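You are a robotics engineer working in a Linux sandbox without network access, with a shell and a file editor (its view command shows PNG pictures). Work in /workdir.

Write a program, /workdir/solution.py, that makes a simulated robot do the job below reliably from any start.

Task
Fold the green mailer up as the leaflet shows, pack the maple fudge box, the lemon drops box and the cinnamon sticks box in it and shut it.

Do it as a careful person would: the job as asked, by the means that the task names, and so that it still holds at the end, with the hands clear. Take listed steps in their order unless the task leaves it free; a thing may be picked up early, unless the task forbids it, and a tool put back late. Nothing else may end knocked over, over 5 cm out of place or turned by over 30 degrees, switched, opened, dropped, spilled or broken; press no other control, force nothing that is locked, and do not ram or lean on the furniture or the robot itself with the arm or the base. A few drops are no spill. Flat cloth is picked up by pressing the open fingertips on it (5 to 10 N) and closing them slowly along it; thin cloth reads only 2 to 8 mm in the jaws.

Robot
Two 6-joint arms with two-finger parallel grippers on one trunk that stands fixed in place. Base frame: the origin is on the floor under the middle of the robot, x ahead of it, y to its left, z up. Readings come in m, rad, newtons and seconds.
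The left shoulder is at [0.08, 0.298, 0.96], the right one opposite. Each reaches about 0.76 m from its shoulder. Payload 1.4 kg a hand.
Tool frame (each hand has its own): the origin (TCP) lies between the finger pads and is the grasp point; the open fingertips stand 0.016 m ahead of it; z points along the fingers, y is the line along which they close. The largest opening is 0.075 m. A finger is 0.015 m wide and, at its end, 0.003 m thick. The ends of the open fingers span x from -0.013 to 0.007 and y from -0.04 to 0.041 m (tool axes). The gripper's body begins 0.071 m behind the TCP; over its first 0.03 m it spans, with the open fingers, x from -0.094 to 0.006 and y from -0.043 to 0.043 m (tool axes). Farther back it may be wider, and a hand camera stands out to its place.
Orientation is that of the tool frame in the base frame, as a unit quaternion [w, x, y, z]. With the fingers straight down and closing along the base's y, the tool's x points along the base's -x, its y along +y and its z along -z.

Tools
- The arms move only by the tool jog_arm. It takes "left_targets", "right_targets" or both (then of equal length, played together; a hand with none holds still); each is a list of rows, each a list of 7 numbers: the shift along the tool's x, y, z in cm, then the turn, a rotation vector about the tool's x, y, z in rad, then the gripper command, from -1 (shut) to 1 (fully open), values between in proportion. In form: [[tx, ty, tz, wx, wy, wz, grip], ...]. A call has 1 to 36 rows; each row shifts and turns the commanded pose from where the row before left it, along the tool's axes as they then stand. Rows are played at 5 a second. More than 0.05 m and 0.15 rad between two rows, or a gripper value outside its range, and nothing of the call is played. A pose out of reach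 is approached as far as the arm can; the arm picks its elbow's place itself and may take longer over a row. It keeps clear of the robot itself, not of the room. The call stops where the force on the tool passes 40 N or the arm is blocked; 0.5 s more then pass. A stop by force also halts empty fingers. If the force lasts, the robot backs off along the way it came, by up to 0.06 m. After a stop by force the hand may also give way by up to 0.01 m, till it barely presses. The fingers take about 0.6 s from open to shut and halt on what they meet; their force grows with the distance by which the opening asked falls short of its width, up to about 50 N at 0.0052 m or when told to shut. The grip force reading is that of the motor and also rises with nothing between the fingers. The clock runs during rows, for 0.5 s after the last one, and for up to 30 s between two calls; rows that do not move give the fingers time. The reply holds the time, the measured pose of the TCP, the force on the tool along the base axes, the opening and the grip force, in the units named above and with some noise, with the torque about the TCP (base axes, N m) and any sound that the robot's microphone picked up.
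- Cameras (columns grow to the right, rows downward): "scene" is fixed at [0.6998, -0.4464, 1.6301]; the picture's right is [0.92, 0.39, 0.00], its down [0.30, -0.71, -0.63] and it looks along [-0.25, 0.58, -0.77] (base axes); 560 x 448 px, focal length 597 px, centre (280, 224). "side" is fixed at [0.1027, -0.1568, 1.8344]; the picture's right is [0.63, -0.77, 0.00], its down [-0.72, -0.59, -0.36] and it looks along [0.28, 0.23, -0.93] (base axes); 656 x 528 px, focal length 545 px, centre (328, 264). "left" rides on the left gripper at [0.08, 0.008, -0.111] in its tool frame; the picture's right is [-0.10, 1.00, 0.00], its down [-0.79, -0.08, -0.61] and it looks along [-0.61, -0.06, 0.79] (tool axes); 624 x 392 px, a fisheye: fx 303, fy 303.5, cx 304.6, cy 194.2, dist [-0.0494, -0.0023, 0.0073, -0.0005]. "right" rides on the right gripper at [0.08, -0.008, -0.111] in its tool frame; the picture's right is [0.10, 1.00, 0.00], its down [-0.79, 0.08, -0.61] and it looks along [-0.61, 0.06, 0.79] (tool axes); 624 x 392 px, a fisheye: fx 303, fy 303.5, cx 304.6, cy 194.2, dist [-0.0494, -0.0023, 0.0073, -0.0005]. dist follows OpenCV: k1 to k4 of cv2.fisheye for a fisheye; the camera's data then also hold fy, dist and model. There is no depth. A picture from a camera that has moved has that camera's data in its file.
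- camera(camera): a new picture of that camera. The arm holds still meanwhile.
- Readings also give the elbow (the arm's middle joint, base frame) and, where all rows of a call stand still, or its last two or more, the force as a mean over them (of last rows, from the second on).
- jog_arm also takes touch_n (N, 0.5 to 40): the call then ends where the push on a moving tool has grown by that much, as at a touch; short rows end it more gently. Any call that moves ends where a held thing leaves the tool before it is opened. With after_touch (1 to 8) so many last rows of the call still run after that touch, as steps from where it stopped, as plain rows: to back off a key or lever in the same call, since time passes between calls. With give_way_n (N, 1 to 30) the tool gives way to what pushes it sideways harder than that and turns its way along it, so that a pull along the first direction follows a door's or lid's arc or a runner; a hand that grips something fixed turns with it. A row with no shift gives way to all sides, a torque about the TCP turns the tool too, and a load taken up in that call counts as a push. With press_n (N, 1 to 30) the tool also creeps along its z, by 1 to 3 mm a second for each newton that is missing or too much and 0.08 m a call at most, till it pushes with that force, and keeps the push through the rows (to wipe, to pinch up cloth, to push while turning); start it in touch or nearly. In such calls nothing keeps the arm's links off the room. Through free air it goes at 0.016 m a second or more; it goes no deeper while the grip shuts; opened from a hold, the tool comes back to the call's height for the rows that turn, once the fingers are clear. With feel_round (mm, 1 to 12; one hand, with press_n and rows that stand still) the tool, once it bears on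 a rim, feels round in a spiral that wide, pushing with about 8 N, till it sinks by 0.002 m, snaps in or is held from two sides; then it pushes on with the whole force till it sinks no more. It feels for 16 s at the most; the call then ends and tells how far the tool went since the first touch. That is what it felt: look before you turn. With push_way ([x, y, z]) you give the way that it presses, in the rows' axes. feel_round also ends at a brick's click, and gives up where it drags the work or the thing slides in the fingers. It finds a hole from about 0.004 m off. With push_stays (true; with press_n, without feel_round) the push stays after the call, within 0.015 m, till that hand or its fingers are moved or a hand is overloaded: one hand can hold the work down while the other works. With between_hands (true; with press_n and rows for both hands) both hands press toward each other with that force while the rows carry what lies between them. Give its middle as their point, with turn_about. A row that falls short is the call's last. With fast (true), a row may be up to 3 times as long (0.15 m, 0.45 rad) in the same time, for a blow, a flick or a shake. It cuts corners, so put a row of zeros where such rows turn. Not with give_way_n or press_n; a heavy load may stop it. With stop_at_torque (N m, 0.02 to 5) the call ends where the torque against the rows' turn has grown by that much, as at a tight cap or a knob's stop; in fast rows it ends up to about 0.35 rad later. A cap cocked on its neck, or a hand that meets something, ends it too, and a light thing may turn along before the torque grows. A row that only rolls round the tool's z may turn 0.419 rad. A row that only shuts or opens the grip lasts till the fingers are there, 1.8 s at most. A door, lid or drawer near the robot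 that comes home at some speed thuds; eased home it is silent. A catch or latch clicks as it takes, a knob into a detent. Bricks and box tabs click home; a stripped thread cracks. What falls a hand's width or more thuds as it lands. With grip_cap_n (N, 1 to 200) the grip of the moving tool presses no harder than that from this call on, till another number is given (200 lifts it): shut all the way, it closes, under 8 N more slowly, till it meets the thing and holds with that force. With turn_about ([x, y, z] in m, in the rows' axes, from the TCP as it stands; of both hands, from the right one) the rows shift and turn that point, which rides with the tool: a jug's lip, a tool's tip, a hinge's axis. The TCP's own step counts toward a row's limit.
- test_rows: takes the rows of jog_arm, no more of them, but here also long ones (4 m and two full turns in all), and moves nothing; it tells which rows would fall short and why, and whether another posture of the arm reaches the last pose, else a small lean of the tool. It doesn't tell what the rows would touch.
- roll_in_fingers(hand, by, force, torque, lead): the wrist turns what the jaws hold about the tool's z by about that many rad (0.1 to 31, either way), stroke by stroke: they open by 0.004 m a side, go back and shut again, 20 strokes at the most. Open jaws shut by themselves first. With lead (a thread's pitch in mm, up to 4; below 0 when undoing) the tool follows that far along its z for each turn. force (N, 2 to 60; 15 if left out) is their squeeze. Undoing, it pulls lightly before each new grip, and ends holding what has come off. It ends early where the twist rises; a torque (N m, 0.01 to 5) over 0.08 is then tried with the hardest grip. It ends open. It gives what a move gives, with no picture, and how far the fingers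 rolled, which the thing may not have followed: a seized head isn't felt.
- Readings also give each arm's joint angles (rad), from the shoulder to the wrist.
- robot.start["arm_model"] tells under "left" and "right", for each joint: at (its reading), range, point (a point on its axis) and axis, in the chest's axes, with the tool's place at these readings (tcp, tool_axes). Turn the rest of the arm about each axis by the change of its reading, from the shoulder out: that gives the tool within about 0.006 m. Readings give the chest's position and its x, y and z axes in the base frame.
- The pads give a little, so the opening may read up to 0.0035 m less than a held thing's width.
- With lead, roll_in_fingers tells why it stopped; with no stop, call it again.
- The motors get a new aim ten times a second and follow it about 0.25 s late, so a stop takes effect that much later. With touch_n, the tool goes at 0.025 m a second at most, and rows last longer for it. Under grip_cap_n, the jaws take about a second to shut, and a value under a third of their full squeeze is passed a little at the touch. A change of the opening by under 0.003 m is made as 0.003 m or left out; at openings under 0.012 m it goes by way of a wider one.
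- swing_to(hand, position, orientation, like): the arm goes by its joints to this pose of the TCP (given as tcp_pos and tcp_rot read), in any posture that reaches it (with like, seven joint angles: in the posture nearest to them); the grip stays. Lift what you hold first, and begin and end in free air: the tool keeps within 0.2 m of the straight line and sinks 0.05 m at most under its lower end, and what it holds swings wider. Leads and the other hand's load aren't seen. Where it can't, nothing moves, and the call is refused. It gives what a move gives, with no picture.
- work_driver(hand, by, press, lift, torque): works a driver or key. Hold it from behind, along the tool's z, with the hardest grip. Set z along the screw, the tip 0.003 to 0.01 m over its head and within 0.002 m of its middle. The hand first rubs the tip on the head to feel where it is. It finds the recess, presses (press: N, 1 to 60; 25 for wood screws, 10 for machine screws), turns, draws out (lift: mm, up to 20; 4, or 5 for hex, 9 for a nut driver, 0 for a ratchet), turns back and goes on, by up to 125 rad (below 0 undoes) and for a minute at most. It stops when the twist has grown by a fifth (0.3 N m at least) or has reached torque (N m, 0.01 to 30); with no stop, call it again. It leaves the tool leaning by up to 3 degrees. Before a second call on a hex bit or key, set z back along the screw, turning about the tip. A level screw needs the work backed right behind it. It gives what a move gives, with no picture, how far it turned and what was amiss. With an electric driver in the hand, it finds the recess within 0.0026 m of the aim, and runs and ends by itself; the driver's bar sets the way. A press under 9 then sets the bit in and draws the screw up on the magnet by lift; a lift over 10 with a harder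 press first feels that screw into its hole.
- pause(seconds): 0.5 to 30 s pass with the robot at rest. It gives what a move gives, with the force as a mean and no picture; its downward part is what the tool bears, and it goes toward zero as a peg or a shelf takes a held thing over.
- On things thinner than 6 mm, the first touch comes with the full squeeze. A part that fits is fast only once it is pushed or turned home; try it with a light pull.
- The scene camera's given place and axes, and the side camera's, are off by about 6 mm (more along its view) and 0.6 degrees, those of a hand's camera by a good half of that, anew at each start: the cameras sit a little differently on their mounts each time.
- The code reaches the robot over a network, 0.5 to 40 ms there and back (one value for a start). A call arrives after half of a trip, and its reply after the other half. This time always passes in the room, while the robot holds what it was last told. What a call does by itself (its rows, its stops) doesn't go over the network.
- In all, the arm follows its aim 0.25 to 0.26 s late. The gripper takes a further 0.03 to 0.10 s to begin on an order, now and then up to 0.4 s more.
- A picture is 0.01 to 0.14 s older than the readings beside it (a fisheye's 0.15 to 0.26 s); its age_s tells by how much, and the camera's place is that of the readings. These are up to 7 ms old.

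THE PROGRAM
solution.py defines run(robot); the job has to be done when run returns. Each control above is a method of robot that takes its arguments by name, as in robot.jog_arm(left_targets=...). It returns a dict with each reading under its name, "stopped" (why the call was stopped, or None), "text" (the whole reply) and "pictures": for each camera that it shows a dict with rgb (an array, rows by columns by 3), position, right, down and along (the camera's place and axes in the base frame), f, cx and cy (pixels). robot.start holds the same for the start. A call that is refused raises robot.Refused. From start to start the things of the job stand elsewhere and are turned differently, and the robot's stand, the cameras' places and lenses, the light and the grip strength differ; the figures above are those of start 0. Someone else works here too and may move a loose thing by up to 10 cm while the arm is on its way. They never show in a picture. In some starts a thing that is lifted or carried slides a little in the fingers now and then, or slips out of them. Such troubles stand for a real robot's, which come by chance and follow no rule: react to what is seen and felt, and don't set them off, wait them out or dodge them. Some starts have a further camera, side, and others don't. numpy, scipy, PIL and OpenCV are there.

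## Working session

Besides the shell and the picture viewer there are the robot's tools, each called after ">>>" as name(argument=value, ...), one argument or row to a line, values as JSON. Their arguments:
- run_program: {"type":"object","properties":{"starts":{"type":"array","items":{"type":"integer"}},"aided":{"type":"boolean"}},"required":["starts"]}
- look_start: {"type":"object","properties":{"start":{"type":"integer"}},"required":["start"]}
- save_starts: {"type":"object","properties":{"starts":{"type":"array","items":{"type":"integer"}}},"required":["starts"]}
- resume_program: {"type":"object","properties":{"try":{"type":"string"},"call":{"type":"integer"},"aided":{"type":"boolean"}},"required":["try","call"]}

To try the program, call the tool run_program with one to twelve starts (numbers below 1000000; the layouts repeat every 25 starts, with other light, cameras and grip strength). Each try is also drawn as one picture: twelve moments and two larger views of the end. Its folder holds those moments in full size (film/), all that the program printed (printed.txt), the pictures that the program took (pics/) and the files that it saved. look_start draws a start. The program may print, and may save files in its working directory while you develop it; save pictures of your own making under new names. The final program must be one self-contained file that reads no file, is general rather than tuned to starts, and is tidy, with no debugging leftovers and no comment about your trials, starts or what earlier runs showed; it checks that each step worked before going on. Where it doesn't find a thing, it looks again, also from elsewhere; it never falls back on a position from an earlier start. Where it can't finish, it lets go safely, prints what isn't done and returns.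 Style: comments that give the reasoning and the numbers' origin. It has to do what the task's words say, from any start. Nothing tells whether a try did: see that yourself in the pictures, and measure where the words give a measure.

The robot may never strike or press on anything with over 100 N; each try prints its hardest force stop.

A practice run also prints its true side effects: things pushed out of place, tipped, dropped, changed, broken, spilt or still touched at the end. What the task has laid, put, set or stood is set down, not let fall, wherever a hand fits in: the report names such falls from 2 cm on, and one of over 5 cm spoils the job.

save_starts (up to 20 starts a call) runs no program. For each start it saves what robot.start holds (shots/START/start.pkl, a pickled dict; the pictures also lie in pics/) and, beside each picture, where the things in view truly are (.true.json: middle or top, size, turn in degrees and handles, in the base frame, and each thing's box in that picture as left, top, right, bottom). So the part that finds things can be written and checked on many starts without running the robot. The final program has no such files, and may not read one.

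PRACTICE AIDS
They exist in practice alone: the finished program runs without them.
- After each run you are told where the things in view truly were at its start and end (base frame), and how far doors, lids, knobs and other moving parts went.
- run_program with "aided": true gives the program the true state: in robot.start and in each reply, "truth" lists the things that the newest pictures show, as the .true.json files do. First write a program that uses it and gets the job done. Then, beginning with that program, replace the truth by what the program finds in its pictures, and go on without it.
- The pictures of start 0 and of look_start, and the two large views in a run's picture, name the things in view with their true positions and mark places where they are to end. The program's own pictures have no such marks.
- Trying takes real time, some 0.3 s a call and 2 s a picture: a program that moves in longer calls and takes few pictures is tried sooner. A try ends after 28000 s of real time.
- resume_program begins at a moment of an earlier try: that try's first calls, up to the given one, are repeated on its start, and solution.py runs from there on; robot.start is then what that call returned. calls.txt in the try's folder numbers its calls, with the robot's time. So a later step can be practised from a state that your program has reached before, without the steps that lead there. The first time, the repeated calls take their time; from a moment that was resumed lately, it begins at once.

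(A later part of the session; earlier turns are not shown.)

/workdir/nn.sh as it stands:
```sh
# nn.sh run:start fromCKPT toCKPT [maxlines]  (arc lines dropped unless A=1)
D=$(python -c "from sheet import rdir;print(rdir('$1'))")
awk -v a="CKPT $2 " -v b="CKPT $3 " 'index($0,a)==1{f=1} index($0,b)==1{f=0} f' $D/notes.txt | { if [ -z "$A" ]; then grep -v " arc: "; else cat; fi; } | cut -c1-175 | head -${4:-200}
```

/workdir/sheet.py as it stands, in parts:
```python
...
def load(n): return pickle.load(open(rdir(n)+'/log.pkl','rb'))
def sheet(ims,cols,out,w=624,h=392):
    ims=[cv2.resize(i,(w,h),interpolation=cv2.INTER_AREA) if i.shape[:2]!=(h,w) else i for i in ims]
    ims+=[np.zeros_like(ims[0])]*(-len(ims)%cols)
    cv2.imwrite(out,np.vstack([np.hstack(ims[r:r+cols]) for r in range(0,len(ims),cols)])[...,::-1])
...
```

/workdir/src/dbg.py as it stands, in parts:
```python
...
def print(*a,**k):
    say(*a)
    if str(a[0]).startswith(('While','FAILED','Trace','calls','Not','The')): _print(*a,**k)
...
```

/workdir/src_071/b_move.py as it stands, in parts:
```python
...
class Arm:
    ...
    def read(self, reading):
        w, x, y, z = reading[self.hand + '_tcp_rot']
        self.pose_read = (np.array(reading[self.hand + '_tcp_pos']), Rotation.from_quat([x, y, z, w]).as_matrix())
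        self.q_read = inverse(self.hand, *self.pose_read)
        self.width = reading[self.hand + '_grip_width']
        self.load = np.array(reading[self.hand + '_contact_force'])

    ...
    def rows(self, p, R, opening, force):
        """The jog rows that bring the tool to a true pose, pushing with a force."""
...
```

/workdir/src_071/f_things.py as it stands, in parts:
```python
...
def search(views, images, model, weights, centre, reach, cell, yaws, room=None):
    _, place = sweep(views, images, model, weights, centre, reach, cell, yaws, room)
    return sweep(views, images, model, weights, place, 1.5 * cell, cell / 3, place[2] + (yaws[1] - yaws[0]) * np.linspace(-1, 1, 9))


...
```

```bash
cd /workdir && sed -n '1,/^class Edges/p' src/f_see.py; sed -n '1,75p' src/dbg.py | cut -c1-260
```

```text
# ------------------------------------------------------------------ seeing
# One Kalman filter holds the mailer's state, each arm's joint errors (a lasting part,
# and a passing part that changes with the posture) and each camera's seat on its mount.
CAMERAS = ('left', 'right', 'scene', 'side')
MAILER = slice(0, 6 + len(CREASES))
LASTING = {hand: slice(MAILER.stop + 12 * k, MAILER.stop + 12 * k + 6) for k, hand in enumerate(HANDS)}
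PASSING = {hand: slice(s.stop, s.stop + 6) for hand, s in LASTING.items()}
MOUNT = {name: slice(MAILER.stop + 24 + 6 * k, MAILER.stop + 30 + 6 * k) for k, name in enumerate(CAMERAS)}
PASSING_SIZE = np.array([4, 6, 8, 9, 6, 8]) / 1000
LENS = np.array([0.0805, 0.008, -0.111])
# The fingers' outline as their own camera sees it (mm; y from the pad's face).
FINGER_OUTLINE = np.array([[6, 11.0, -19], [6, 7.9, -10], [5.5, 2.5, 16], [5.5, 0, 16], [-5, 0, 16], [-22.3, 0, -4], [-28, 0, -12]]) / 1000


class View:
    """A picture, and the camera's pose as the filter corrects it."""

    def __init__(self, name, picture, arms, state):
        self.name, self.data = name, picture
        r, g, b = np.moveaxis(gaussian_filter(picture['rgb'].astype(np.float32), (0.7, 0.7, 0)), -1, 0)
        self.light = (r + g + b) / 3
        self.excess = g - (r + b) / 2
        self.green = (g - r) / (self.light + 15)    # card about 0.4, grey 0, wood below 0
        self.tint = (r - g + 1j * (g - b)) / (np.maximum(r, g) + 8)    # the colour without its brightness
        self.read = arms[name].seat if name in HANDS else camera_pose(picture)
        self.arms = {hand: (arm.q_read - arm.slack(), arm.width) for hand, arm in arms.items()}
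        self.carried = arms[name].carried if name in HANDS else None
        self.place(state)
        self.depth = self.robot_depth()

    def like(self, tint, within):
        """From 1 for a colour down to -1 for any that is so far from it."""
        return np.clip(3 - 4 * np.abs(self.tint - tint) / within, -1, 1).astype(np.float32)

    def place(self, state):
        self.joints = {hand: q + state[LASTING[hand]] + state[PASSING[hand]] for hand, (q, _) in self.arms.items()}
        p, R = self.read
        if self.name in HANDS:
            self.tool = forward(self.name, self.joints[self.name])
            p, R = self.tool[0] + self.tool[1] @ p, self.tool[1] @ R
        mount = state[MOUNT[self.name]]
        self.eye, self.axes = p + R @ mount[:3], R @ turn(mount[3:])

    def project(self, points):
        d = self.data
        x, y, z = np.moveaxis((points - self.eye) @ self.axes, -1, 0)
        if 'dist' not in d:
            z = np.maximum(z, 1e-3)
            return np.stack([d['cx'] + d['f'] * x / z, d['cy'] + d['f'] * y / z], -1)
        r = np.maximum(np.hypot(x, y), 1e-9)
        a = np.minimum(np.arctan2(r, z), 1.5)
        s = a * np.polyval([*d['dist'][::-1], 1], a * a) / r
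        return np.stack([d['cx'] + d['f'] * x * s, d['cy'] + d['fy'] * y * s], -1)

    def rays(self, pixels):
        d = self.data
        u = (pixels - [d['cx'], d['cy']]) / [d['f'], d.get('fy', d['f'])]
        r = np.maximum(np.linalg.norm(u, axis=-1, keepdims=True), 1e-9)
        a = np.arctan(r)
        if 'dist' in d:
            for _ in range(6):
                a = r / np.polyval([*d['dist'][::-1], 1], a * a)
        return np.concatenate([u / r * np.sin(a), np.cos(a)], -1) @ self.axes.T

    def sample(self, image, pixels):
        return map_coordinates(image, [pixels[..., 1], pixels[..., 0]], order=1, mode='nearest')

    def robot_depth(self, pad=0.006):
        """For every fourth row and column, how far the view is free of the robot."""
        rows, columns = self.light.shape
        rays = self.rays(np.mgrid[:columns:4, :rows:4].T.astype(float))
        depth = np.where(rays @ self.axes[:, 2] > 0.5, 9.0, 0)    # a fisheye's picture ends at 60 degrees
        for hand, q in self.joints.items():
            opening = self.arms[hand][1]
            centres, radii = arm_bulk(hand, q, opening)
            if hand == self.name:
                centres, radii = (a[len(HAND_BALLS):] for a in arm_balls(hand, q))
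                p, R = self.tool[:2]
                mask = np.zeros((rows, columns), np.uint8)
                plate = np.array([[x, y, z] for x in (0.008, -0.094) for y in (-0.062, 0.062) for z in (-0.056, -0.097)])
                for part in (*np.split(finger_points(p, R, opening), 2), *(p + a @ R.T for a in (plate, self.carried) if a is not None)):
                    cv2.fillConvexPoly(mask, cv2.convexHull(self.project(part).astype(np.int32)), 1)
                mask[mask[:, columns // 2].argmax() if opening > 0.03 else rows * 5 // 6:] = 1
                depth[mask[::4, ::4] > 0] = 0
            along = rays @ (centres - self.eye).T
            met = (along > 0) & (dot(centres - self.eye, centres - self.eye) - along ** 2 < (radii + pad) ** 2)
            depth = np.minimum(depth, np.where(met, along - radii, 9).min(-1))
        for low, high in TRUNK:
            a, b = (np.array(low) - self.eye) / rays, (np.array(high) + pad - self.eye) / rays
            enter, leave = np.minimum(a, b).max(-1), np.maximum(a, b).min(-1)
            depth = np.where((enter < leave) & (leave > 0), np.minimum(depth, enter), depth)
        return cv2.erode(depth, np.ones((3, 3), np.uint8))

    def shows(self, points, pixels=None):
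        """Which points are in the picture and not behind the robot."""
        pixels = self.project(points) if pixels is None else pixels
        rows, columns = self.light.shape
        u, v = np.moveaxis(pixels, -1, 0)
        free = self.depth[np.clip(v + 2, 0, rows - 1).astype(int) // 4, np.clip(u + 2, 0, columns - 1).astype(int) // 4]
        return (u > 4) & (v > 4) & (u < columns - 5) & (v < rows - 5) & (dot(points - self.eye, points - self.eye) < np.maximum(free, 0) ** 2)

    def values(self, image, points):
        """An image's values at points in the room, and zero where they cannot be seen."""
        pixels = self.project(points)
        return self.sample(image, pixels) * self.shows(points, pixels)

    def covered(self, mailer):
        """A mask of the mailer, a little too large."""
        mask = np.zeros(self.light.shape, np.uint8)
        for name in PANELS:
            cv2.fillConvexPoly(mask, cv2.convexHull(self.project(mailer.rims([name])).clip(-999, 1999).astype(np.int32)), 1)
        return cv2.dilate(mask, np.ones((9, 9), np.uint8))

    def distance(self, mailer, pixels):
        """How far each pixel's ray goes until it meets the card; infinite if it never does."""
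        rays = self.rays(pixels)
        far = np.full(rays.shape[:-1], np.inf)
        for name, panel in PANELS.items():
            R, t = mailer.frames[name]
            walls = np.vstack([panel.normals, Z, -Z]) @ R.T
            rate = walls @ rays.T + 1e-12
            ends = (np.r_[panel.limits + 1e-4, CARD / 2, CARD / 2] - walls @ (self.eye - t))[:, None] / rate
            enter, leave = np.where(rate < 0, ends, 0).max(0), np.where(rate > 0, ends, np.inf).min(0)
            far = np.where((0 < enter) & (enter < leave), np.minimum(far, enter), far)
        return far

    def camera_motion(self, points):
        """How points seem to move, for each entry of the filter that moves this camera."""
        moves = np.zeros((len(points), MOUNT['side'].stop, 3))
        moves[:, MOUNT[self.name]] = -np.concatenate([self.axes.T + 0 * points[:, None], np.cross(self.axes.T, (points - self.eye)[:, None])], 1)
        if self.name in HANDS:
            moves[:, LASTING[self.name]] = moves[:, PASSING[self.name]] = -np.cross(self.tool[3], points[:, None] - self.tool[2])
        return moves

    def slope(self, points, normals):
        """Pixels along each normal for a metre along each base axis."""
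        return dot((self.project(points[:, None] + 1e-4 * np.eye(3)) - self.project(points)[:, None]) / 1e-4, normals[:, None])

    def normals(self, points, along, outward):
        pixels = self.project(points)
        t = unit(self.project(points + 1e-4 * along) - pixels + 1e-12)
        n = np.c_[t[:, 1], -t[:, 0]]
        return pixels, n * np.sign(dot(self.project(points + 1e-4 * outward) - pixels, n) + 1e-15)[:, None]


def rim_samples():
    rows = []
    for k, (name, panel) in enumerate(PANELS.items()):
        for j, (a, e, n) in enumerate(zip(panel.corners, panel.edges, panel.normals)):
            count = int(np.linalg.norm(e) / 0.005)
            rows += [[k, 10 * k + j, *(a + e * (i + 0.5) / count), *unit(e), *n] for i in range(count) if count > 1]
    rows = np.array(rows)
    beyond = rows[:, 2:5] + 0.0003 * rows[:, 8:11]    # a crease is where the flat blank goes on
    creased = [any(PANELS[n].outside(point) < 0 and (PANELS[n].parent == name or PANELS[name].parent == n) for n in PANELS)
               for point, name in zip(beyond, np.array(list(PANELS))[rows[:, 0].astype(int)])]
    rows = np.c_[rows, creased]
    notch = (np.abs(rows[:, 2]) < 0.014) & (rows[:, 3] < -0.12)
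    tabs = (np.abs(rows[:, 2]) > 0.24) & (np.abs(np.abs(rows[:, 3]) - 0.03) < 0.014)
    return rows[~notch & ~tabs]


RIM = rim_samples()


class Edges:

import pickle
np.set_printoptions(precision=3, suppress=True, linewidth=200, formatter={'float':lambda v:f'{v:.4g}' if abs(v)>1e-4 else '0'})
LOG=[]; PREV={}
class Spy:
    def __init__(s,robot): s.robot=robot; s.start=robot.start; s.Refused=robot.Refused; s.last=robot.start; s.truth={}; s.note(robot.start); s.n=0; s.keys=set()
    def note(s,r):
        for t in r.get('truth') or []: s.truth[t['name']]=t
    def __getattr__(s,k):
        f=getattr(s.robot,k)
        def g(**kw):
            r=f(**kw); s.note(r); s.n+=1
            for a in r:
                if a not in s.start and a not in s.keys and a not in('taken','left_mean force','right_mean force') and not any(x in a for x in('allow a turn','stopped in','out of reach','stops so far')): say('  KEY',s.n,a[:60],str(r[a])[:80]); s.keys.update([a
            if 'left_tcp_pos' in r: s.last={a:b for a,b in r.items() if a not in('pictures','truth','text')}
            LOG.append(dict(call=k,n=s.n,kw=kw if k=='camera' else None,r=s.last,truth=dict(s.truth),fresh=[t['name'] for t in r.get('truth') or []],pic=r['pictures'][kw['camera']] if k=='camera' else None,text=r.get('text','')[-300:] if k!='camera' else ''))
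            return r
        return g
    def ang(s): return {k[13:]:t['now'] for k,t in s.truth.items() if 'now' in t and abs(t['now'])>0.3}
    def frame(s):
        m=s.truth['green mailer']; return np.array([*m['centre'][:2],0.75]),turn([0,0,m['yaw']*DEG])
def savelog(): pickle.dump(LOG,open('log.pkl','wb'))
def tname(n):
    s={'L':'left ','R':'right '}.get(n[-1],''); n=n[:-2] if s else n
    return 'green mailer '+s+{'front':'front wall','back':'back wall','tuck':'tuck flap','wing':'lid wing','outer':'outer wall','top':'wall top','inner':'inner wall'}.get(n,n)
def true_mailer(tr,fresh=None):
    m=tr['green mailer']; st=np.zeros(6+len(CREASES)); st[:2]=m['centre'][:2]; st[5]=m['yaw']*DEG
    for n in CREASES:
        if tname(n) in tr: st[INDEX[n]]=tr[tname(n)]['now']*DEG
    if fresh:
        ax=turn(st[5]*Z); get=lambda n,k:np.array(tr[tname(n)][k]); has=lambda n:tname(n) in fresh
        def el(n,sg):
            a=ax.T@get(n,'axis')*(-SIDES[n[-1]]); a=a*sg; return np.arctan2(a[2],a[1]*sg)
        for wall,sg in(('back',1),('front',-1)):
            for sd in 'LR':
                if not has(wall) and has(f'{wall} ear {sd}'): st[INDEX[wall]]=el(f'{wall} ear {sd}',sg)
        if not(has('back') or has('back ear L') or has('back ear R')) and has('lid'):
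            a=ax.T@(get('lid','pivot')-[*st[:2],TABLE+.0015]); st[INDEX['back']]=np.arctan2(a[2],a[1]-.0566)
        for sd in 'LR':
            if not has('lid') and has('wing '+sd): st[INDEX['lid']]=(el('wing '+sd,1)+1)%(2*np.pi)-1-st[INDEX['back']]
        for n in ('front','back','lid'):
            if not has(n): tr[tname(n)]={**tr.get(tname(n),{}),'now':round(st[INDEX[n]]/DEG,1)}
        M=Mailer(st); A=[];B=[]
        for n in CREASES:
            if tname(n) in fresh:
                P=PANELS[n]; R,t=M.frames[n]; v=t+R@(P.crease+P.axis*dot(P.middle-P.crease,P.axis))
                if n[:-2] in('outer','top','inner') or n in('front','back','lid','tuck'): A.append(v[:2]-st[:2]); B.append(np.array(tr[tname(n)]['pivot'][:2])-st[:2])
        if A:
            A=np.array(A);B=np.array(B); st[5]+=np.sum(A[:,0]*B[:,1]-A[:,1]*B[:,0])/(np.sum(A*A)+0.004)
    return Mailer(st)
def tm(robot): return true_mailer(robot.truth,LOG[-1]['fresh'] if LOG else [t['name'] for t in robot.start.get('truth') or []])
def angs(robot):
    t=tm(robot); fr=LOG[-1]['fresh'] if LOG else []; ab=lambda n:n.replace('front ear ','fe').replace('back ear ','be').replace(' ','')
    ch=[n for n in CREASES if abs(t.angle(n)-PREV.get(n,0))>1.5]; PREV.update({n:t.angle(n) for n in ch})
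    return ' '.join(f"{ab(n)}{'=' if tname(n) in fr else '~'}{t.angle(n):.0f}" for n in ch)+(f" TILT{robot.truth['green mailer']['tilt']}" if robot.truth['green mailer']['tilt']>1 else '')
def cmp(w,tag=''):
    t=tm(w.robot); m=w.mailer; fr=LOG[-1]['fresh']
    print(tag,'n',w.robot.n,'pose err',((m.state[:2]-t.state[:2])*1000).round(1),round((m.yaw-t.yaw)/DEG,1),{n:(round(t.angle(n),1),round(m.angle(n),1)) for n in CREASES if tname(n) in fr and abs(m.angle(n)-t.angle(n))>1.5})
def sync(w,pose=True):
    t=tm(w.robot)
    fr=LOG[-1]['fresh'] if LOG else [x['name'] for x in w.robot.start.get('truth') or []]
    for n in CREASES: w.eyes.expect({n:t.angle(n)},0.5 if tname(n) in fr else 4)
    if pose:
        for k,s in ((0,0.0007),(1,0.0007),(5,0.003)): w.eyes.reset(k,t.state[k],s)
def loc(w,p): m=w.mailer; return (m.axes.T@(p-m.origin)*1000).round(1)
NOTES=[]
def say(*a):
    NOTES.append(' '.join(map(str,a)))
_print=print
def print(*a,**k):
    say(*a)
    if str(a[0]).startswith(('While','FAILED','Trace','calls','Not','The')): _print(*a,**k)
def _note(w,tag,stroke,step):
    A=w.arms[stroke.hand]; ax=turn(stroke.place[2]*Z); extra=[]
    if 'green mailer' in w.robot.truth:
```

```bash
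cd /workdir && cat > pp.py <<'E'
# pp.py RUN:START n n n ... -> v/s.png (pictures taken at the calls nearest to these)
from sheet import *
ims=[]
for a in sys.argv[1:]:
    if ':' in a: L=[l for l in load(a) if l['pic'] is not None]; tag=a; continue
    l=min(L,key=lambda l:abs(l['n']-int(a))); ims.append(cv2.putText(l['pic']['rgb'].copy(),f"{tag} {l['n']} {l['kw']['camera']}",(4,20),0,0.6,(255,255,0),2))
sheet(ims,3 if len(ims)>4 else 2,'v/s.png')
E
python pp.py 73:85 924 931 949 932 73:87 807 831; sed -n '75,100p' src/dbg.py | cut -c1-260
```

```text
    if 'green mailer' in w.robot.truth:
        t=tm(w.robot); m=w.mailer; extra=[angs(w.robot),*(['moved',mv.round(0)] if np.abs(mv:=np.r_[loc(w,t.origin)[:2],(t.yaw-m.yaw)/DEG]).max()>1.5 else [])]
    say(f'  {w.robot.n} {tag}: off',(-ax.T@w.miss(stroke,step)*1000).round(0),*(['rot',ro.round(0)] if np.abs(ro:=ax.T@turn_of(A.pose()[1]@stroke.pose(step)[1].T)/DEG).max()>2.5 else []),*(['w',round(A.width*1000,1)] if A.width>0.0005 else []),'F',(ax.T@A.load
Worker.note=_note
def _played(w,paths):
    for key in w.reply:
        if 'hand out of reach' in key: print(key[:10], key[58:], w.reply[key])
    for hand in paths:
        a = w.arms[hand]; e = np.linalg.norm(a.sent[0] - a.pose_read[0]); dq = inverse(hand, *a.sent) - a.q_read
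        if w.reply['stopped']: print('  lag', hand, round(e * 1000), dq.round(2))
    if w.reply['stopped']: print('Stopped:', w.reply['stopped'][:70])
Body.played=_played
_views=Worker.views
def _v(w,cameras):
    V=_views(w,cameras); import sys
    for v,l in zip(V,LOG[-len(V):]):
        l['ctx']=dict(by=[sys._getframe(k).f_code.co_name for k in (1,2,3)],arms={h:dict(a.__dict__) for h,a in w.arms.items()},state=w.eyes.state.copy(),spread=w.eyes.spread.astype(np.float32),held=w.holder and w.holder.hand,info=getattr(w,'info',None))
    return V
Worker.views=_v
def true_box(tr,n):
    b=Box(n); t=tr[n+' box']; b.place=np.array([*t['centre'][:2],t['yaw']*DEG]); b.bottom=t['centre'][2]-0.008; return b
def snap(w,*c):
    for n in c or ('scene',): w.picture(n)
def ckpt(w,name,**extra):
    w.clock=w.reply.get('clock',0)
    d=dict(arms={h:dict(a.__dict__) for h,a in w.arms.items()},eyes={k:v for k,v in w.eyes.__dict__.items() if k!='arms'},room={k:v for k,v in w.room.__dict__.items() if k!='heed'},truth=w.robot.truth,n=w.robot.n,extra=extra,
```

View /workdir/v/s.png

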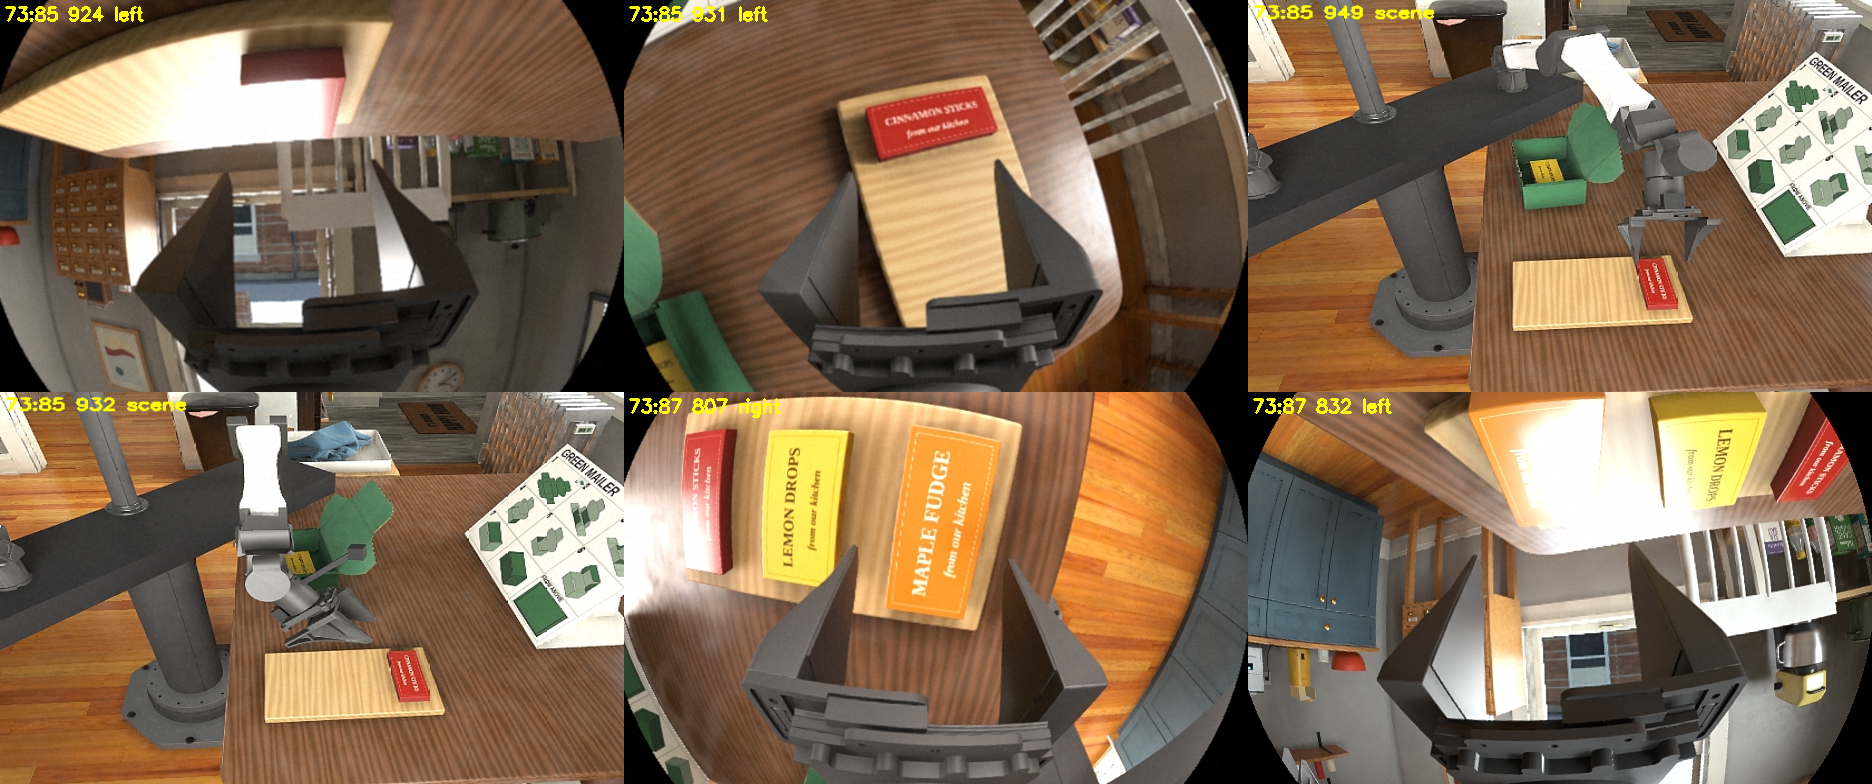

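```bash
cd /workdir && A=1 sh nn.sh 73:79 B0 Br 75 | cut -c1-170; sed -n '/^def strip_jobs/,/^def [a-r]/p' src/h_jobs.py
```

```text
CKPT B0 call 650 clock 894.1 wall 854
   look 653 left 1  [0 1 1] [-2 2 0] 
  658 hold: off [1 0 0] w 8.8 F [1 0 9]  moved [4 2 0]
--- back ear R push right 3
   look 661 right 1  [-2 0 1] [-2 3 0] 
  666 arc: off [0 -3 -1] w 50.4 F [-1 6 -3] Ft [0 -4 3] beR=-40 moved [3 2 0]
  668 arc: off [-1 3 1] w 50.4 F [0 6 -3] beR=-26 moved [3 2 0]
  669 arc: off [-3 6 2] w 50.5 F [0 6 -2] Ft [0 -3 2] beR=-14 moved [3 2 0]
  670 arc: off [2 2 -1] w 50.5 F [1 5 -2] Ft [0 -6 2] beR=9 moved [3 2 0]
  671 arc: off [3 1 -2] w 50.5 F [1 6 -2] Ft [0 -6 3] beR=31 moved [3 2 0]
  672 arc: off [3 3 -1] w 50.5 F [2 6 -3] Ft [-1 -3 3] beR=49 moved [3 2 0]
  673 arc: off [3 -7 -2] w 47.5 F [1 5 -3] Ft [-1 -4 2] beR=72 moved [3 2 0]
  675 arc: off [2 -4 -2] w 41.3 F [1 3 -3] Ft [-1 -3 2] beR=90 moved [3 2 0]
  677 arc: off [-1 -3 0] w 38.2 F [1 4 -3] beR=111 moved [3 2 0]
  679 arc: off [-2 -2 1] w 32.1 F [1 1 2] beR=132 moved [3 3 0]
  681 arc: off [-1 1 1] w 25.9 F [2 0 2] beR=152 moved [3 3 0]
  689 peak3: off [-2 0 1] w 25.9 F [2 -4 3] beR=150 moved [3 3 1]
   696 see0 385/400 ['back ear R 90'] [-2 2 0]  | beR=89
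CKPT B1 call 696 clock 945.2 wall 904
--- front ear R push right 4
   look 699 right 1  [1 2 1] [-2 2 0] 
  703 arc: off [0 0 0] F [-4 2 -2]  moved [2 2 0]
  705 arc: off [1 -1 0] F [-1 -2 5] Ft [2 1 -3] feR=-23 moved [2 2 0]
  707 arc: off [-1 -2 0] F [-1 -1 3] Ft [0 0 -4] feR=-4 moved [2 2 0]
  708 arc: off [0 1 1] F [0 -4 3] Ft [0 1 -6] feR=18 moved [2 2 0]
  709 arc: off [2 -3 -2] F [1 -6 5] Ft [-1 2 -3] feR=28 moved [2 2 0]
  710 arc: off [3 -3 -3] F [1 -6 3] Ft [-1 3 -4] feR=50 moved [2 3 0]
  711 arc: off [0 14 5] rot [3 0 -1] F [-1 -2 -1] feR=81 moved [2 3 0]
  712 arc: off [0 7 2] F [0 -3 0] feR=98 moved [2 3 0]
  713 arc: off [0 4 1] F [1 -3 2] feR=116 moved [2 3 0]
  714 arc: off [-1 4 1] F [3 -3 2] feR=133 moved [2 3 0]
  715 arc: off [0 2 0] F [3 -3 1] feR=153 moved [2 3 0]
  723 peak3: off [-1 1 1] F [-1 2 0] Ft [0 -3 0]  moved [2 3 0]
   730 see0 552/580 ?? ['front ear R 90'] [-3 2 0]  | feR=92
   733 see1 502/530 ?? ['front ear R 92'] [-3 2 0]  | 
   736 see2 472/494 ?? ['front ear R 91'] [-3 2 0]  | 
CKPT B2 call 736 clock 998.5 wall 975
--- outer R roll_strip right 5
   look 740 right 1  [2 2 1] [-2 3 0] 
table 0.0007
  747 arc: off [9 5 -2] F [8 2 -2] Ft [-7 0 1]  moved [2 4 0]
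  748 arc: off [10 8 -4] rot [1 -3 -1] F [10 3 -2] Ft [-9 -1 1] innerR=12 moved [-6 5 1]
  750 arc: off [-12 -6 3] F [5 4 -3] Ft [-6 -1 0] outerR=3 topR=9 innerR=32 moved [-7 5 0]
  753 arc: off [-13 -8 1] F [1 -1 -5] Ft [-3 -1 2] outerR=14 innerR=29 moved [-7 5 0]
  756 arc: off [-8 2 1] F [3 -1 -4] outerR=27 topR=11 innerR=33 moved [-7 5 1]
  760 arc: off [-7 0 1] F [2 0 -3] outerR=61 topR=8 innerR=26 moved [-7 5 0]
  764 arc: off [-4 4 0] F [4 -3 0] outerR=90 moved [-7 5 1]
  769 arc: off [-8 1 1] F [-2 4 -1] Ft [1 -4 1] outerR=70 topR=3 innerR=17 moved [-7 5 1]
  773 arc: off [-7 0 2] F [0 0 3] Ft [0 -3 1] outerR=48 topR=1 innerR=14 moved [-7 5 0]
  775 arc: off [-7 1 1] F [2 0 3] Ft [-2 -4 1]  moved [-7 5 0]
  778 arc: off [-4 0 -2] w 30.2 F [2 0 -3] Ft [0 -5 1] outerR=63 moved [-7 5 0]
  780 arc: off [-6 0 2] w 59.6 F [3 -4 0] outerR=83 moved [-7 5 0]
  781 arc: off [-1 -1 2] w 74.8 F [5 -4 3] outerR=90 topR=10 innerR=26 moved [-7 5 0]
  782 arc: off [0 -2 0] w 74.8 F [8 -3 5] topR=38 innerR=37 moved [-7 5 0]
  784 arc: off [-13 3 3] w 75.0 F [3 -2 4] topR=66 innerR=33 moved [-7 5 0]
  786 arc: off [-12 4 3] w 75.0 F [1 1 4] topR=89 moved [-7 5 0]
  787 arc: off [-13 3 3] w 61.0 F [-1 1 4] feR=90 outerR=89 topR=98 innerR=37 moved [-7 5 0]
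  788 arc: off [-15 5 4] w 48.4 F [-2 -1 5] innerR=50 moved [-7 5 0]
  789 arc: off [-16 5 3] w 35.8 F [-5 5 -1] Ft [4 -3 1] innerR=60 moved [-7 5 0]
  790 arc: off [-5 4 1] w 20.6 F [1 -3 -2] Ft [3 -2 1] innerR=66 moved [-4 4 0]
  792 shut: off [-5 2 1] w 20.4 F [2 -2 0] Ft [3 -2 1] topR=96 moved [-3 4 0]
  796 shut: off [-6 0 0] w 20.2 F [2 0 -2] topR=92 innerR=72 moved [-3 3 0]
  800 shut: off [-5 -2 0] w 19.6 F [4 -3 -2] topR=90 innerR=75 moved [-2 3 -1]
  804 shut: off [-5 0 1] w 19.2 F [4 0 -1]  moved [-2 3 0]
  809 shut: off [-2 -2 -1] w 16.7 F [1 0 -4] Ft [2 -1 3] topR=80 innerR=89 moved [-1 3 0]
  814 shut: off [-2 -3 -1] w 16.2 F [1 -1 -3] innerR=91 moved [-1 3 0]
  819 shut: off [-1 -3 -2] w 15.5 F [2 -2 -5] Ft [1 0 3] topR=76 innerR=95 moved [-1 3 0]
  824 shut: off [-1 -3 -2] w 16.0 F [1 0 -3] Ft [2 -3 3] topR=78 innerR=92 moved [-1 3 0]
While folding the outer R: the inner wall has not gone home.
   835 see0 384/423 ['outer R 90'] [-2 2 0]  | topR=72 innerR=102
--- outer R roll_strip right 10
   look 838 right 1  [-1 1 1] [-2 2 0] 
  845 arc: off [2 0 -1] w 75.0 F [3 -1 -1] Ft [0 -3 3] outerR=75 topR=54 innerR=60 moved [2 2 0]
  846 arc: off [0 -1 1] w 75.0 F [2 -3 -2] Ft [0 -3 3] outerR=81 moved [2 2 0]
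  847 arc: off [0 0 0] w 75.0 F [4 -4 1] Ft [0 -3 2] outerR=85 moved [2 2 0]
def strip_jobs(m, side):
    """One finger raises a side strip and tips its inner wall over; the other then comes down outside the outer wall."""
    s, (outer, top, inner) = SIDES[side], (f'{part} {side}' for part in ('outer', 'top', 'inner'))
    ears = {f'{wall} ear {side}': 90 for wall in ('front', 'back')}
    now, touch, jobs = m.angle(inner) + m.angle(top), (outer, top, inner, *ears), []
    options, low = family(X, range(-30, 31, 10), [0]), np.clip(70 * np.sin(now * DEG) - 2, 5, 7)
    for y, tilt in itertools.product((-15, 0, 15), (0, 12)):
        arc = [pushing(m.bent({**ears, outer: a, top: b / 2, inner: b / 2}), inner, s * r, y, opening, touch, swing=turn(s * Y * max(lean, tilt) * DEG))
               for a, b, r, opening, lean in STRIP_WAY]
        if now < 60:    # the fingertip goes in under the inner wall's edge, clear of the table, on which it would jam
            way = [Step(m.at(s * x, y, z), 0, m.bent({inner: b, top: 0}), ('table', inner), None, arc[0].swing)
                   for x, z, b in ((256, low, now), (234, low, max(now, 25)), (224, 17, 40), (214, 32, 55))] + arc
            first = [way[0].but(point=way[0].point + 0.04 * Z, mailer=m, touch=()), way[0].but(point=m.at(s * 256, y, -2), force=-3 * Z)]
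        else:    # a strip that has come undone is still curled: the outer finger raises it by its outer wall
            way = []
            for a, opening, lean in [(a, FULL_OPEN, 45) for a in np.linspace(max(m.angle(outer) - 15, 8), 91, 5)] + [(91, 0.062, 20), (91, 0.052, tilt)]:
                bent, swing = m.bent({**ears, outer: a, inner: m.angle(inner) + 20 * (lean < 20)}), turn(s * Y * lean * DEG)
                way.append(Step(bent.on(outer, s * 152, y, -1.5) - s * opening * swing @ X, opening, bent, ('table', *touch), None, swing))
            way += arc[-4:]
            first = [way[0].but(back=0.06, mailer=m, touch=()), way[0]]
        steps = [*first, *way, Step(arc[-1].point + [-s * 0.01, 0, 0.065], 0.03, arc[-1].mailer)]
        jobs.append(Job(steps, options, finger_tips(options, -s * X), 0.00005 * from_upright(options) + 0.002 * (tilt > 0)))
    return jobs


def wall_jobs(m, side):
    """The jaws take a finished side wall from above: the mailer's best handle."""
    strip = [f'{part} {side}' for part in ('outer', 'top', 'inner', 'front ear', 'back ear')]
    options = family(X, range(-40, 41, 10), [0])
    jobs = []
    for y in (0, -25, -40):
        down = Step(m.at(SIDES[side] * 90, y, 50), WALL, m, strip, force=-6 * Z, shut=True)
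        around = down.but(opening=0.035, force=0 * Z, shut=False)
        jobs.append(Job([around.but(point=down.point + 0.06 * Z, touch=()), around, down], options, 0 * Z, 0.00005 * from_upright(options)))
    return jobs
```

```bash
cd /workdir && for d in runs/071_* runs/073_*; do echo -n "$(basename $d): "; awk '/^--- outer/{printf "| %s ", $3} /roll_strip/{f=1} /^CKPT/{f=0} f&&/ shut: /{match($0,/ w [0-9.]+/); printf "%s ", substr($0,RSTART+3,RLENGTH-3)} f&&/ down[0-9]+ clicks/{printf "(%s c%s) ", $2,$4}' $d/notes.txt; echo; done
```

```text
071_start39: | L 16.4 12.7 8.7 (down15 c2) | R 8.7 (down27 c2) 
071_start51: | L 16.8 13.6 8.4 (down12 c2) | R 8.8 (down6 c2) 
071_start52: 
071_start53: | L 18.8 15.8 14.4 8.6 (down15 c2) | R 17.2 8.8 (down6 c2) 
071_start54: 
071_start55: | L 8.6 (down15 c2) | R 8.6 (down27 c2) 
071_start57: | L 8.6 (down15 c2) | R 8.6 (down6 c2) 
071_start59: 
071_start61: | L 8.6 (down18 c2) | R 8.6 (down21 c2) 
071_start63: 
071_start68: | L 8.6 (down27 c0) 8.7 (down21 c2) | R 20.0 20.1 17.2 16.2 16.1 15.6 15.8 15.1 
071_start69: | L 17.9 16.3 9.1 (down15 c2) | R 8.7 (down6 c2) 
073_start77: | L 18.0 14.4 8.7 (down15 c2) | R 18.0 8.7 (down27 c0) 9.0 (down6 c2) 
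073_start79: | L 8.5 (down18 c2) | R 20.4 20.2 19.6 19.2 16.7 16.2 15.5 16.0 | R 13.3 13.4 13.9 14.1 14.4 14.4 14.1 14.4 | R 6.7 (down21 c0) 6.2 (down24 c0) 7.1 (down27 c0) 
073_start81: | L 8.7 (down18 c2) | R 8.7 (down6 c2) 
073_start84: | L 15.8 8.7 (down18 c2) | R 18.9 16.3 8.8 (down6 c2) 
073_start85: | L 17.5 14.0 12.3 8.8 (down15 c2) | R 17.5 8.8 (down27 c2) 
073_start86: | L 8.8 (down21 c2) | R 17.7 8.8 (down15 c2) 
073_start87: | L 15.4 11.8 8.6 (down18 c2) | R 16.0 8.6 (down27 c0) 8.6 (down27 c0) 9.0 (down6 c2) 
073_start88: | L 13.9 8.8 (down15 c2) | R 8.8 (down6 c2) 
073_start89: | L 16.6 14.1 8.9 (down15 c2) | R 8.5 (down24 c2) 
073_start91: | L 16.2 8.6 (down15 c2) | R 8.6 (down24 c2) 
073_start93: | L 14.1 8.7 (down15 c2) | R 19.3 16.6 12.4 13.0 8.5 (down27 c2) 
073_start94: | L 18.2 13.8 8.8 (down18 c2) | R 8.8 (down6 c2) 
```

```bash
cd /workdir && grep -n -A4 "^STRIP_WAY" src/h_jobs.py; cat > t58.py <<'E'
import glob,re,sys
for d in sorted(glob.glob('runs/07[13]_*')) if len(sys.argv)<2 else sorted(glob.glob(f'runs/{sys.argv[1]}_*')):
    L=open(d+'/notes.txt').read().split('\n')
    for i,l in enumerate(L):
        if l.startswith('--- outer'):
            s=l.split()[2]; A={'outer':0,'top':0,'inner':0}; rows=[]; g=0
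            for l in L[i+1:]:
                if l.startswith(('---','CKPT','While')): break
                if m:=re.search(r'look.*\] \[(-?\d+) ',l): g=-int(m[1])
                for k in A:
                    if m:=re.search(k+s+r'[=~](-?\d+)',l): A[k]=int(m[1])
                if m:=re.search(r'(arc|shut): off \[(-?\d+) (-?\d+) (-?\d+)\]',l):
                    mv=re.search(r'moved \[(-?\d+)',l); mv=int(mv[1]) if mv else 0; w=re.search(r' w ([\d.]+)',l); sg=1 if s=='R' else -1
                    rows.append(f"{sg*(int(m[2])-mv+g):3d},{int(m[4]):2d}:{A['outer']:2d}/{A['top']:2d}/{A['top']+A['inner']:3d}"+(f' w{w[1]}' if m[1]=='shut' else ''))
                    if m[1]=='shut': break
            if len(rows)>15: print(d[6:8]+':'+d[14:],s,' '.join(rows[-8:]))
E
python t58.py | sort -k2,2 -s
```

```text
173:STRIP_WAY = ((12, 40, 220, 0, 42), (28, 44, 215, 0, 38), (58, 44, 213, 0, 34), (88, 42, 212, 0, 30),
174-             (66, 32, 212, 0, 34), (44, 22, 210, 0, 42), (44, 22, 188, 0, 42), (62, 34, 188, 0.03, 32), (80, 38, 188, 0.06, 16),
175-             (91, 48, 188, FULL_OPEN, 5), (91, 75, 192, FULL_OPEN, 0), (91, 100, 201, FULL_OPEN, 0), (90, 125, 210, FULL_OPEN, 0),
176-             (89, 140, 215, 0.06, 0), (89, 158, 212, 0.048, 0), (90, 176, 208, 0.036, 0), (90, 180, 205, WALL, 0))
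177-
71:39 L  25, 3:90/18/ 56  12, 3:90/56/ 94   8, 3:90/79/117   9, 3:90/92/130   4, 4:90/98/142   2, 2:90/98/156  11, 3:90/86/167  11, 4:90/84/167 w16.4
71:51 L   7, 3:90/27/ 67  -6, 2:90/59/ 98  -7, 2:90/81/120  -6, 2:88/96/135  -9, 3:88/98/146 -10, 0:88/98/161  -6, 3:88/86/166  -6, 3:88/85/167 w16.8
71:53 L   1, 2:90/31/ 70 -10, 1:90/60/ 99 -13, 2:90/81/118 -13, 3:88/92/131 -15, 1:88/98/145 -18, 1:88/98/156 -11, 1:88/93/164 -11, 3:88/91/165 w18.8
71:55 L   8, 0:90/31/ 71  -7, 3:90/58/ 98  -7, 4:90/80/118  -8, 3:88/93/134 -10, 4:88/97/146 -11, 2:88/97/161  -7, 3:88/83/169  -3, 3:90/70/180 w8.6
71:57 L   4, 4:90/25/ 67  -8, 5:90/51/ 93 -11, 4:90/74/116 -11, 4:88/87/129 -12, 4:88/85/143 -11, 2:88/87/161  -4, 2:90/70/174  -3, 2:90/70/178 w8.6
71:61 L  14,11:90/14/ 55   6,10:90/45/ 88  -4,13:90/65/108  -2,11:90/82/125  -4,11:88/82/139  -3, 9:88/84/158   4,10:88/72/174   6,10:90/70/180 w8.6
71:68 L  14, 2:90/24/ 64  -2, 2:90/58/ 98  -3, 3:90/73/119  -4, 3:90/76/133  -3,-1:88/79/152  -2,-3:88/82/168   3,-1:88/69/180   2, 0:88/69/180 w8.6
71:69 L  18, 1:90/31/ 67  -1, 3:90/62/ 98   1, 3:90/84/118   0, 3:90/95/129  -5, 6:89/98/141  -9, 5:89/98/150   0, 3:89/92/164   2, 4:89/89/165 w17.9
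73:77 L   3, 0:90/32/ 74  -9,-1:90/59/101  -9, 0:90/80/122 -10, 1:90/92/132 -13, 0:90/98/147 -15, 0:90/98/159 -10, 0:90/89/165 -10, 1:90/88/166 w18.0
73:79 L  13, 3:90/19/ 57  -8, 3:90/57/ 95  -8, 3:90/69/119  -9, 1:88/85/135 -12, 3:88/87/144 -10, 0:89/90/161  -3, 2:89/74/172   0, 1:89/70/180 w8.5
73:81 L   3, 4:90/19/ 60 -13, 3:90/54/ 95 -15, 3:90/76/117 -14, 3:90/88/129 -14, 1:90/93/148 -16,-1:90/93/162 -12, 4:90/80/169  -7, 5:90/70/180 w8.7
73:84 L  21, 3:90/19/ 57   2, 3:90/56/ 94   3, 3:90/79/117   1, 3:90/92/130  -1, 3:90/98/143   0, 1:90/98/159   5, 4:90/83/167   5, 4:90/82/169 w15.8
73:85 L  17, 4:90/19/ 60   2, 3:90/54/ 95   1, 4:90/69/118   0, 3:88/86/132  -3, 2:88/94/143  -5, 2:88/98/155   4, 4:88/89/165   4, 4:88/87/166 w17.5
73:86 L  19, 4:90/27/ 67   0, 3:90/61/100  -2, 2:90/81/120   0, 3:88/92/134  -3, 2:88/98/146  -3,-1:88/98/162   1, 4:88/86/167   7, 3:90/70/180 w8.8
73:87 L   5, 5:90/18/ 58 -10, 2:90/57/ 97 -13, 4:90/78/118 -12, 3:90/94/134 -14, 3:90/98/146 -16, 2:90/98/158  -9, 6:90/80/168 -10, 5:90/80/170 w15.4
73:88 L   7, 2:90/30/ 64 -11, 3:90/62/ 96 -11, 4:90/85/119 -14, 4:88/96/132 -15, 4:88/98/145 -16, 4:88/98/159 -11, 3:88/86/167  -9, 2:90/74/171 w13.9
73:89 L  20, 3:90/23/ 63   7, 2:90/59/ 96   5, 3:90/80/117   5, 3:90/94/131   4, 3:90/98/146   1, 2:90/98/158   7, 3:90/87/166   6, 4:90/85/167 w16.6
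73:91 L  13, 6:90/18/ 57  -4, 5:90/54/ 93  -4, 4:90/78/117  -2, 4:88/92/131  -6, 5:88/98/144  -7, 1:88/98/158  -2, 6:88/87/167   0, 7:88/82/169 w16.2
73:93 L  11, 3:90/23/ 63  -5, 3:90/52/ 92  -5, 4:90/75/115  -5, 3:90/90/130  -8, 4:89/93/141  -7, 3:89/93/158  -1, 4:89/83/167  -1, 6:89/76/170 w14.1
73:94 L  21, 2:90/29/ 68   4, 0:90/60/ 99   3, 2:90/80/119   4, 3:88/92/131   0, 3:88/97/143  -3, 3:88/97/152   5, 2:88/91/165   5, 4:88/88/165 w18.2
71:39 R   7, 4:90/22/ 56 -18,-7:90/78/112 -18,-4:90/93/127 -13,-1:89/98/139 -18, 0:89/98/150 -20,-1:89/98/162 -15,-1:89/85/165 -10,-1:89/70/180 w8.7
71:51 R  22, 3:90/13/ 38 -17,-3:90/69/102 -12, 3:90/80/113  -4,-1:88/91/135   3,-5:88/98/162  -9,-4:88/98/162  -4, 0:88/88/165   1, 1:90/75/180 w8.8
71:53 R  23, 3:90/14/ 46  -6,-3:90/69/103  -4,-9:90/92/126  -6, 9:87/90/121   4,-5:89/98/158  -3, 0:89/98/163   1, 4:89/88/165   1, 4:89/86/165 w17.2
71:55 R  20, 2:90/21/ 55 -10, 0:90/64/100  -3,-3:90/89/125   0,-2:90/98/139  -6, 2:90/98/147  -7,-1:90/98/162  -1, 0:90/82/168   3,-1:90/71/181 w8.6
71:57 R  22, 4:90/12/ 38 -15,-2:90/68/102 -10, 3:90/81/115  -5,-1:88/92/136   0,-3:88/98/158  -8,-2:88/98/162  -1, 0:88/71/174   3,-2:88/78/181 w8.6
71:61 R   8, 1:90/22/ 69 -12, 0:90/53/100 -13, 3:90/70/117  -9, 0:88/87/137 -13, 0:88/90/149 -13, 0:88/92/162  -7, 2:88/76/172  -4, 1:90/70/180 w8.6
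71:68 R  11, 1:90/31/ 66 -12, 6:90/59/ 94  -9, 3:90/83/118  -5, 2:89/98/137 -12, 6:89/98/143  -7, 2:89/98/161  -3,-1:89/98/164  -3, 1:89/96/162 w20.0
71:69 R  12, 4:90/18/ 53 -15,-2:90/69/104 -14, 0:90/86/121 -11, 0:89/98/136 -12,-4:89/98/154 -16,-2:89/98/164  -8, 0:89/71/174  -6,-1:89/74/181 w8.7
73:77 R  19, 3:90/16/ 54  -9,-1:90/63/104  -9, 2:90/77/118  -4, 0:88/91/135  -7, 2:88/98/148  -8, 0:88/98/162  -2, 1:88/86/166  -2, 1:88/86/168 w18.0
73:79 R   9, 0:90/38/ 75  -4, 3:90/66/ 99  -3, 3:90/89/122  -4, 3:89/98/135  -6, 4:89/98/148  -7, 3:89/98/158   1, 1:89/98/164   0, 1:89/96/162 w20.4
73:81 R  26, 2:90/12/ 34 -16,-3:90/71/102  -9,-1:90/85/116  -2, 2:88/88/131   4,-3:88/98/158  -5,-2:88/98/163   2,-2:90/73/173   5,-3:90/71/180 w8.7
73:84 R   6, 3:90/24/ 54 -18, 1:90/70/ 99 -17, 2:90/88/117 -13, 3:90/98/134 -18, 2:90/98/147 -19,-1:90/98/162 -15, 0:90/92/164 -14, 0:90/89/165 w18.9
73:85 R  15, 3:90/15/ 50 -17,-3:90/65/103 -13, 1:90/80/118  -6,-4:90/98/140 -10, 0:90/98/149 -12,-1:90/98/162  -7, 0:90/88/166  -7, 0:90/82/167 w17.5
73:86 R   7, 3:90/22/ 60  -8, 2:90/62/ 97 -11, 4:90/81/116  -9, 2:89/96/131 -13, 4:89/98/144 -12, 1:89/98/162 -10, 1:89/89/165  -9, 2:89/85/167 w17.7
73:87 R  21, 4:90/18/ 51 -16, 0:90/66/101  -9, 3:90/79/116  -2,-1:89/96/136  -4, 3:89/98/147  -5, 0:89/98/162   1, 4:89/82/166   1, 4:90/77/169 w16.0
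73:88 R  23, 4:90/14/ 49 -11,-2:90/64/103  -5, 0:90/81/120   1,-1:89/94/139  -1,-2:89/98/154  -6,-4:89/98/163   3, 2:89/73/174   5, 0:89/78/179 w8.8
73:89 R   5, 4:90/15/ 65 -20,-3:90/55/110 -19,-5:90/74/129 -17, 2:87/78/136 -18, 1:87/85/153 -18,-2:89/85/166 -10, 0:89/70/180 -10, 0:89/70/180 w8.5
73:91 R  15, 3:90/21/ 55 -16, 0:90/65/102 -10, 3:90/82/119  -8, 0:89/96/137  -6,-5:89/98/158 -14,-3:89/98/162  -3, 2:89/70/177  -2, 0:89/70/180 w8.6
73:93 R  16, 3:90/15/ 49 -11,-4:90/70/105  -9, 1:90/85/120  -5,-3:90/98/140  -8, 1:90/98/150 -11,-1:90/98/162  -7,-1:90/92/165  -6,-1:90/89/164 w19.3
73:94 R  10, 5:90/21/ 56 -17, 4:90/65/100 -12, 3:90/87/122  -8, 0:89/98/142 -13, 2:89/98/152 -18, 1:89/98/162 -13, 2:89/80/168  -9, 0:89/79/180 w8.8
```

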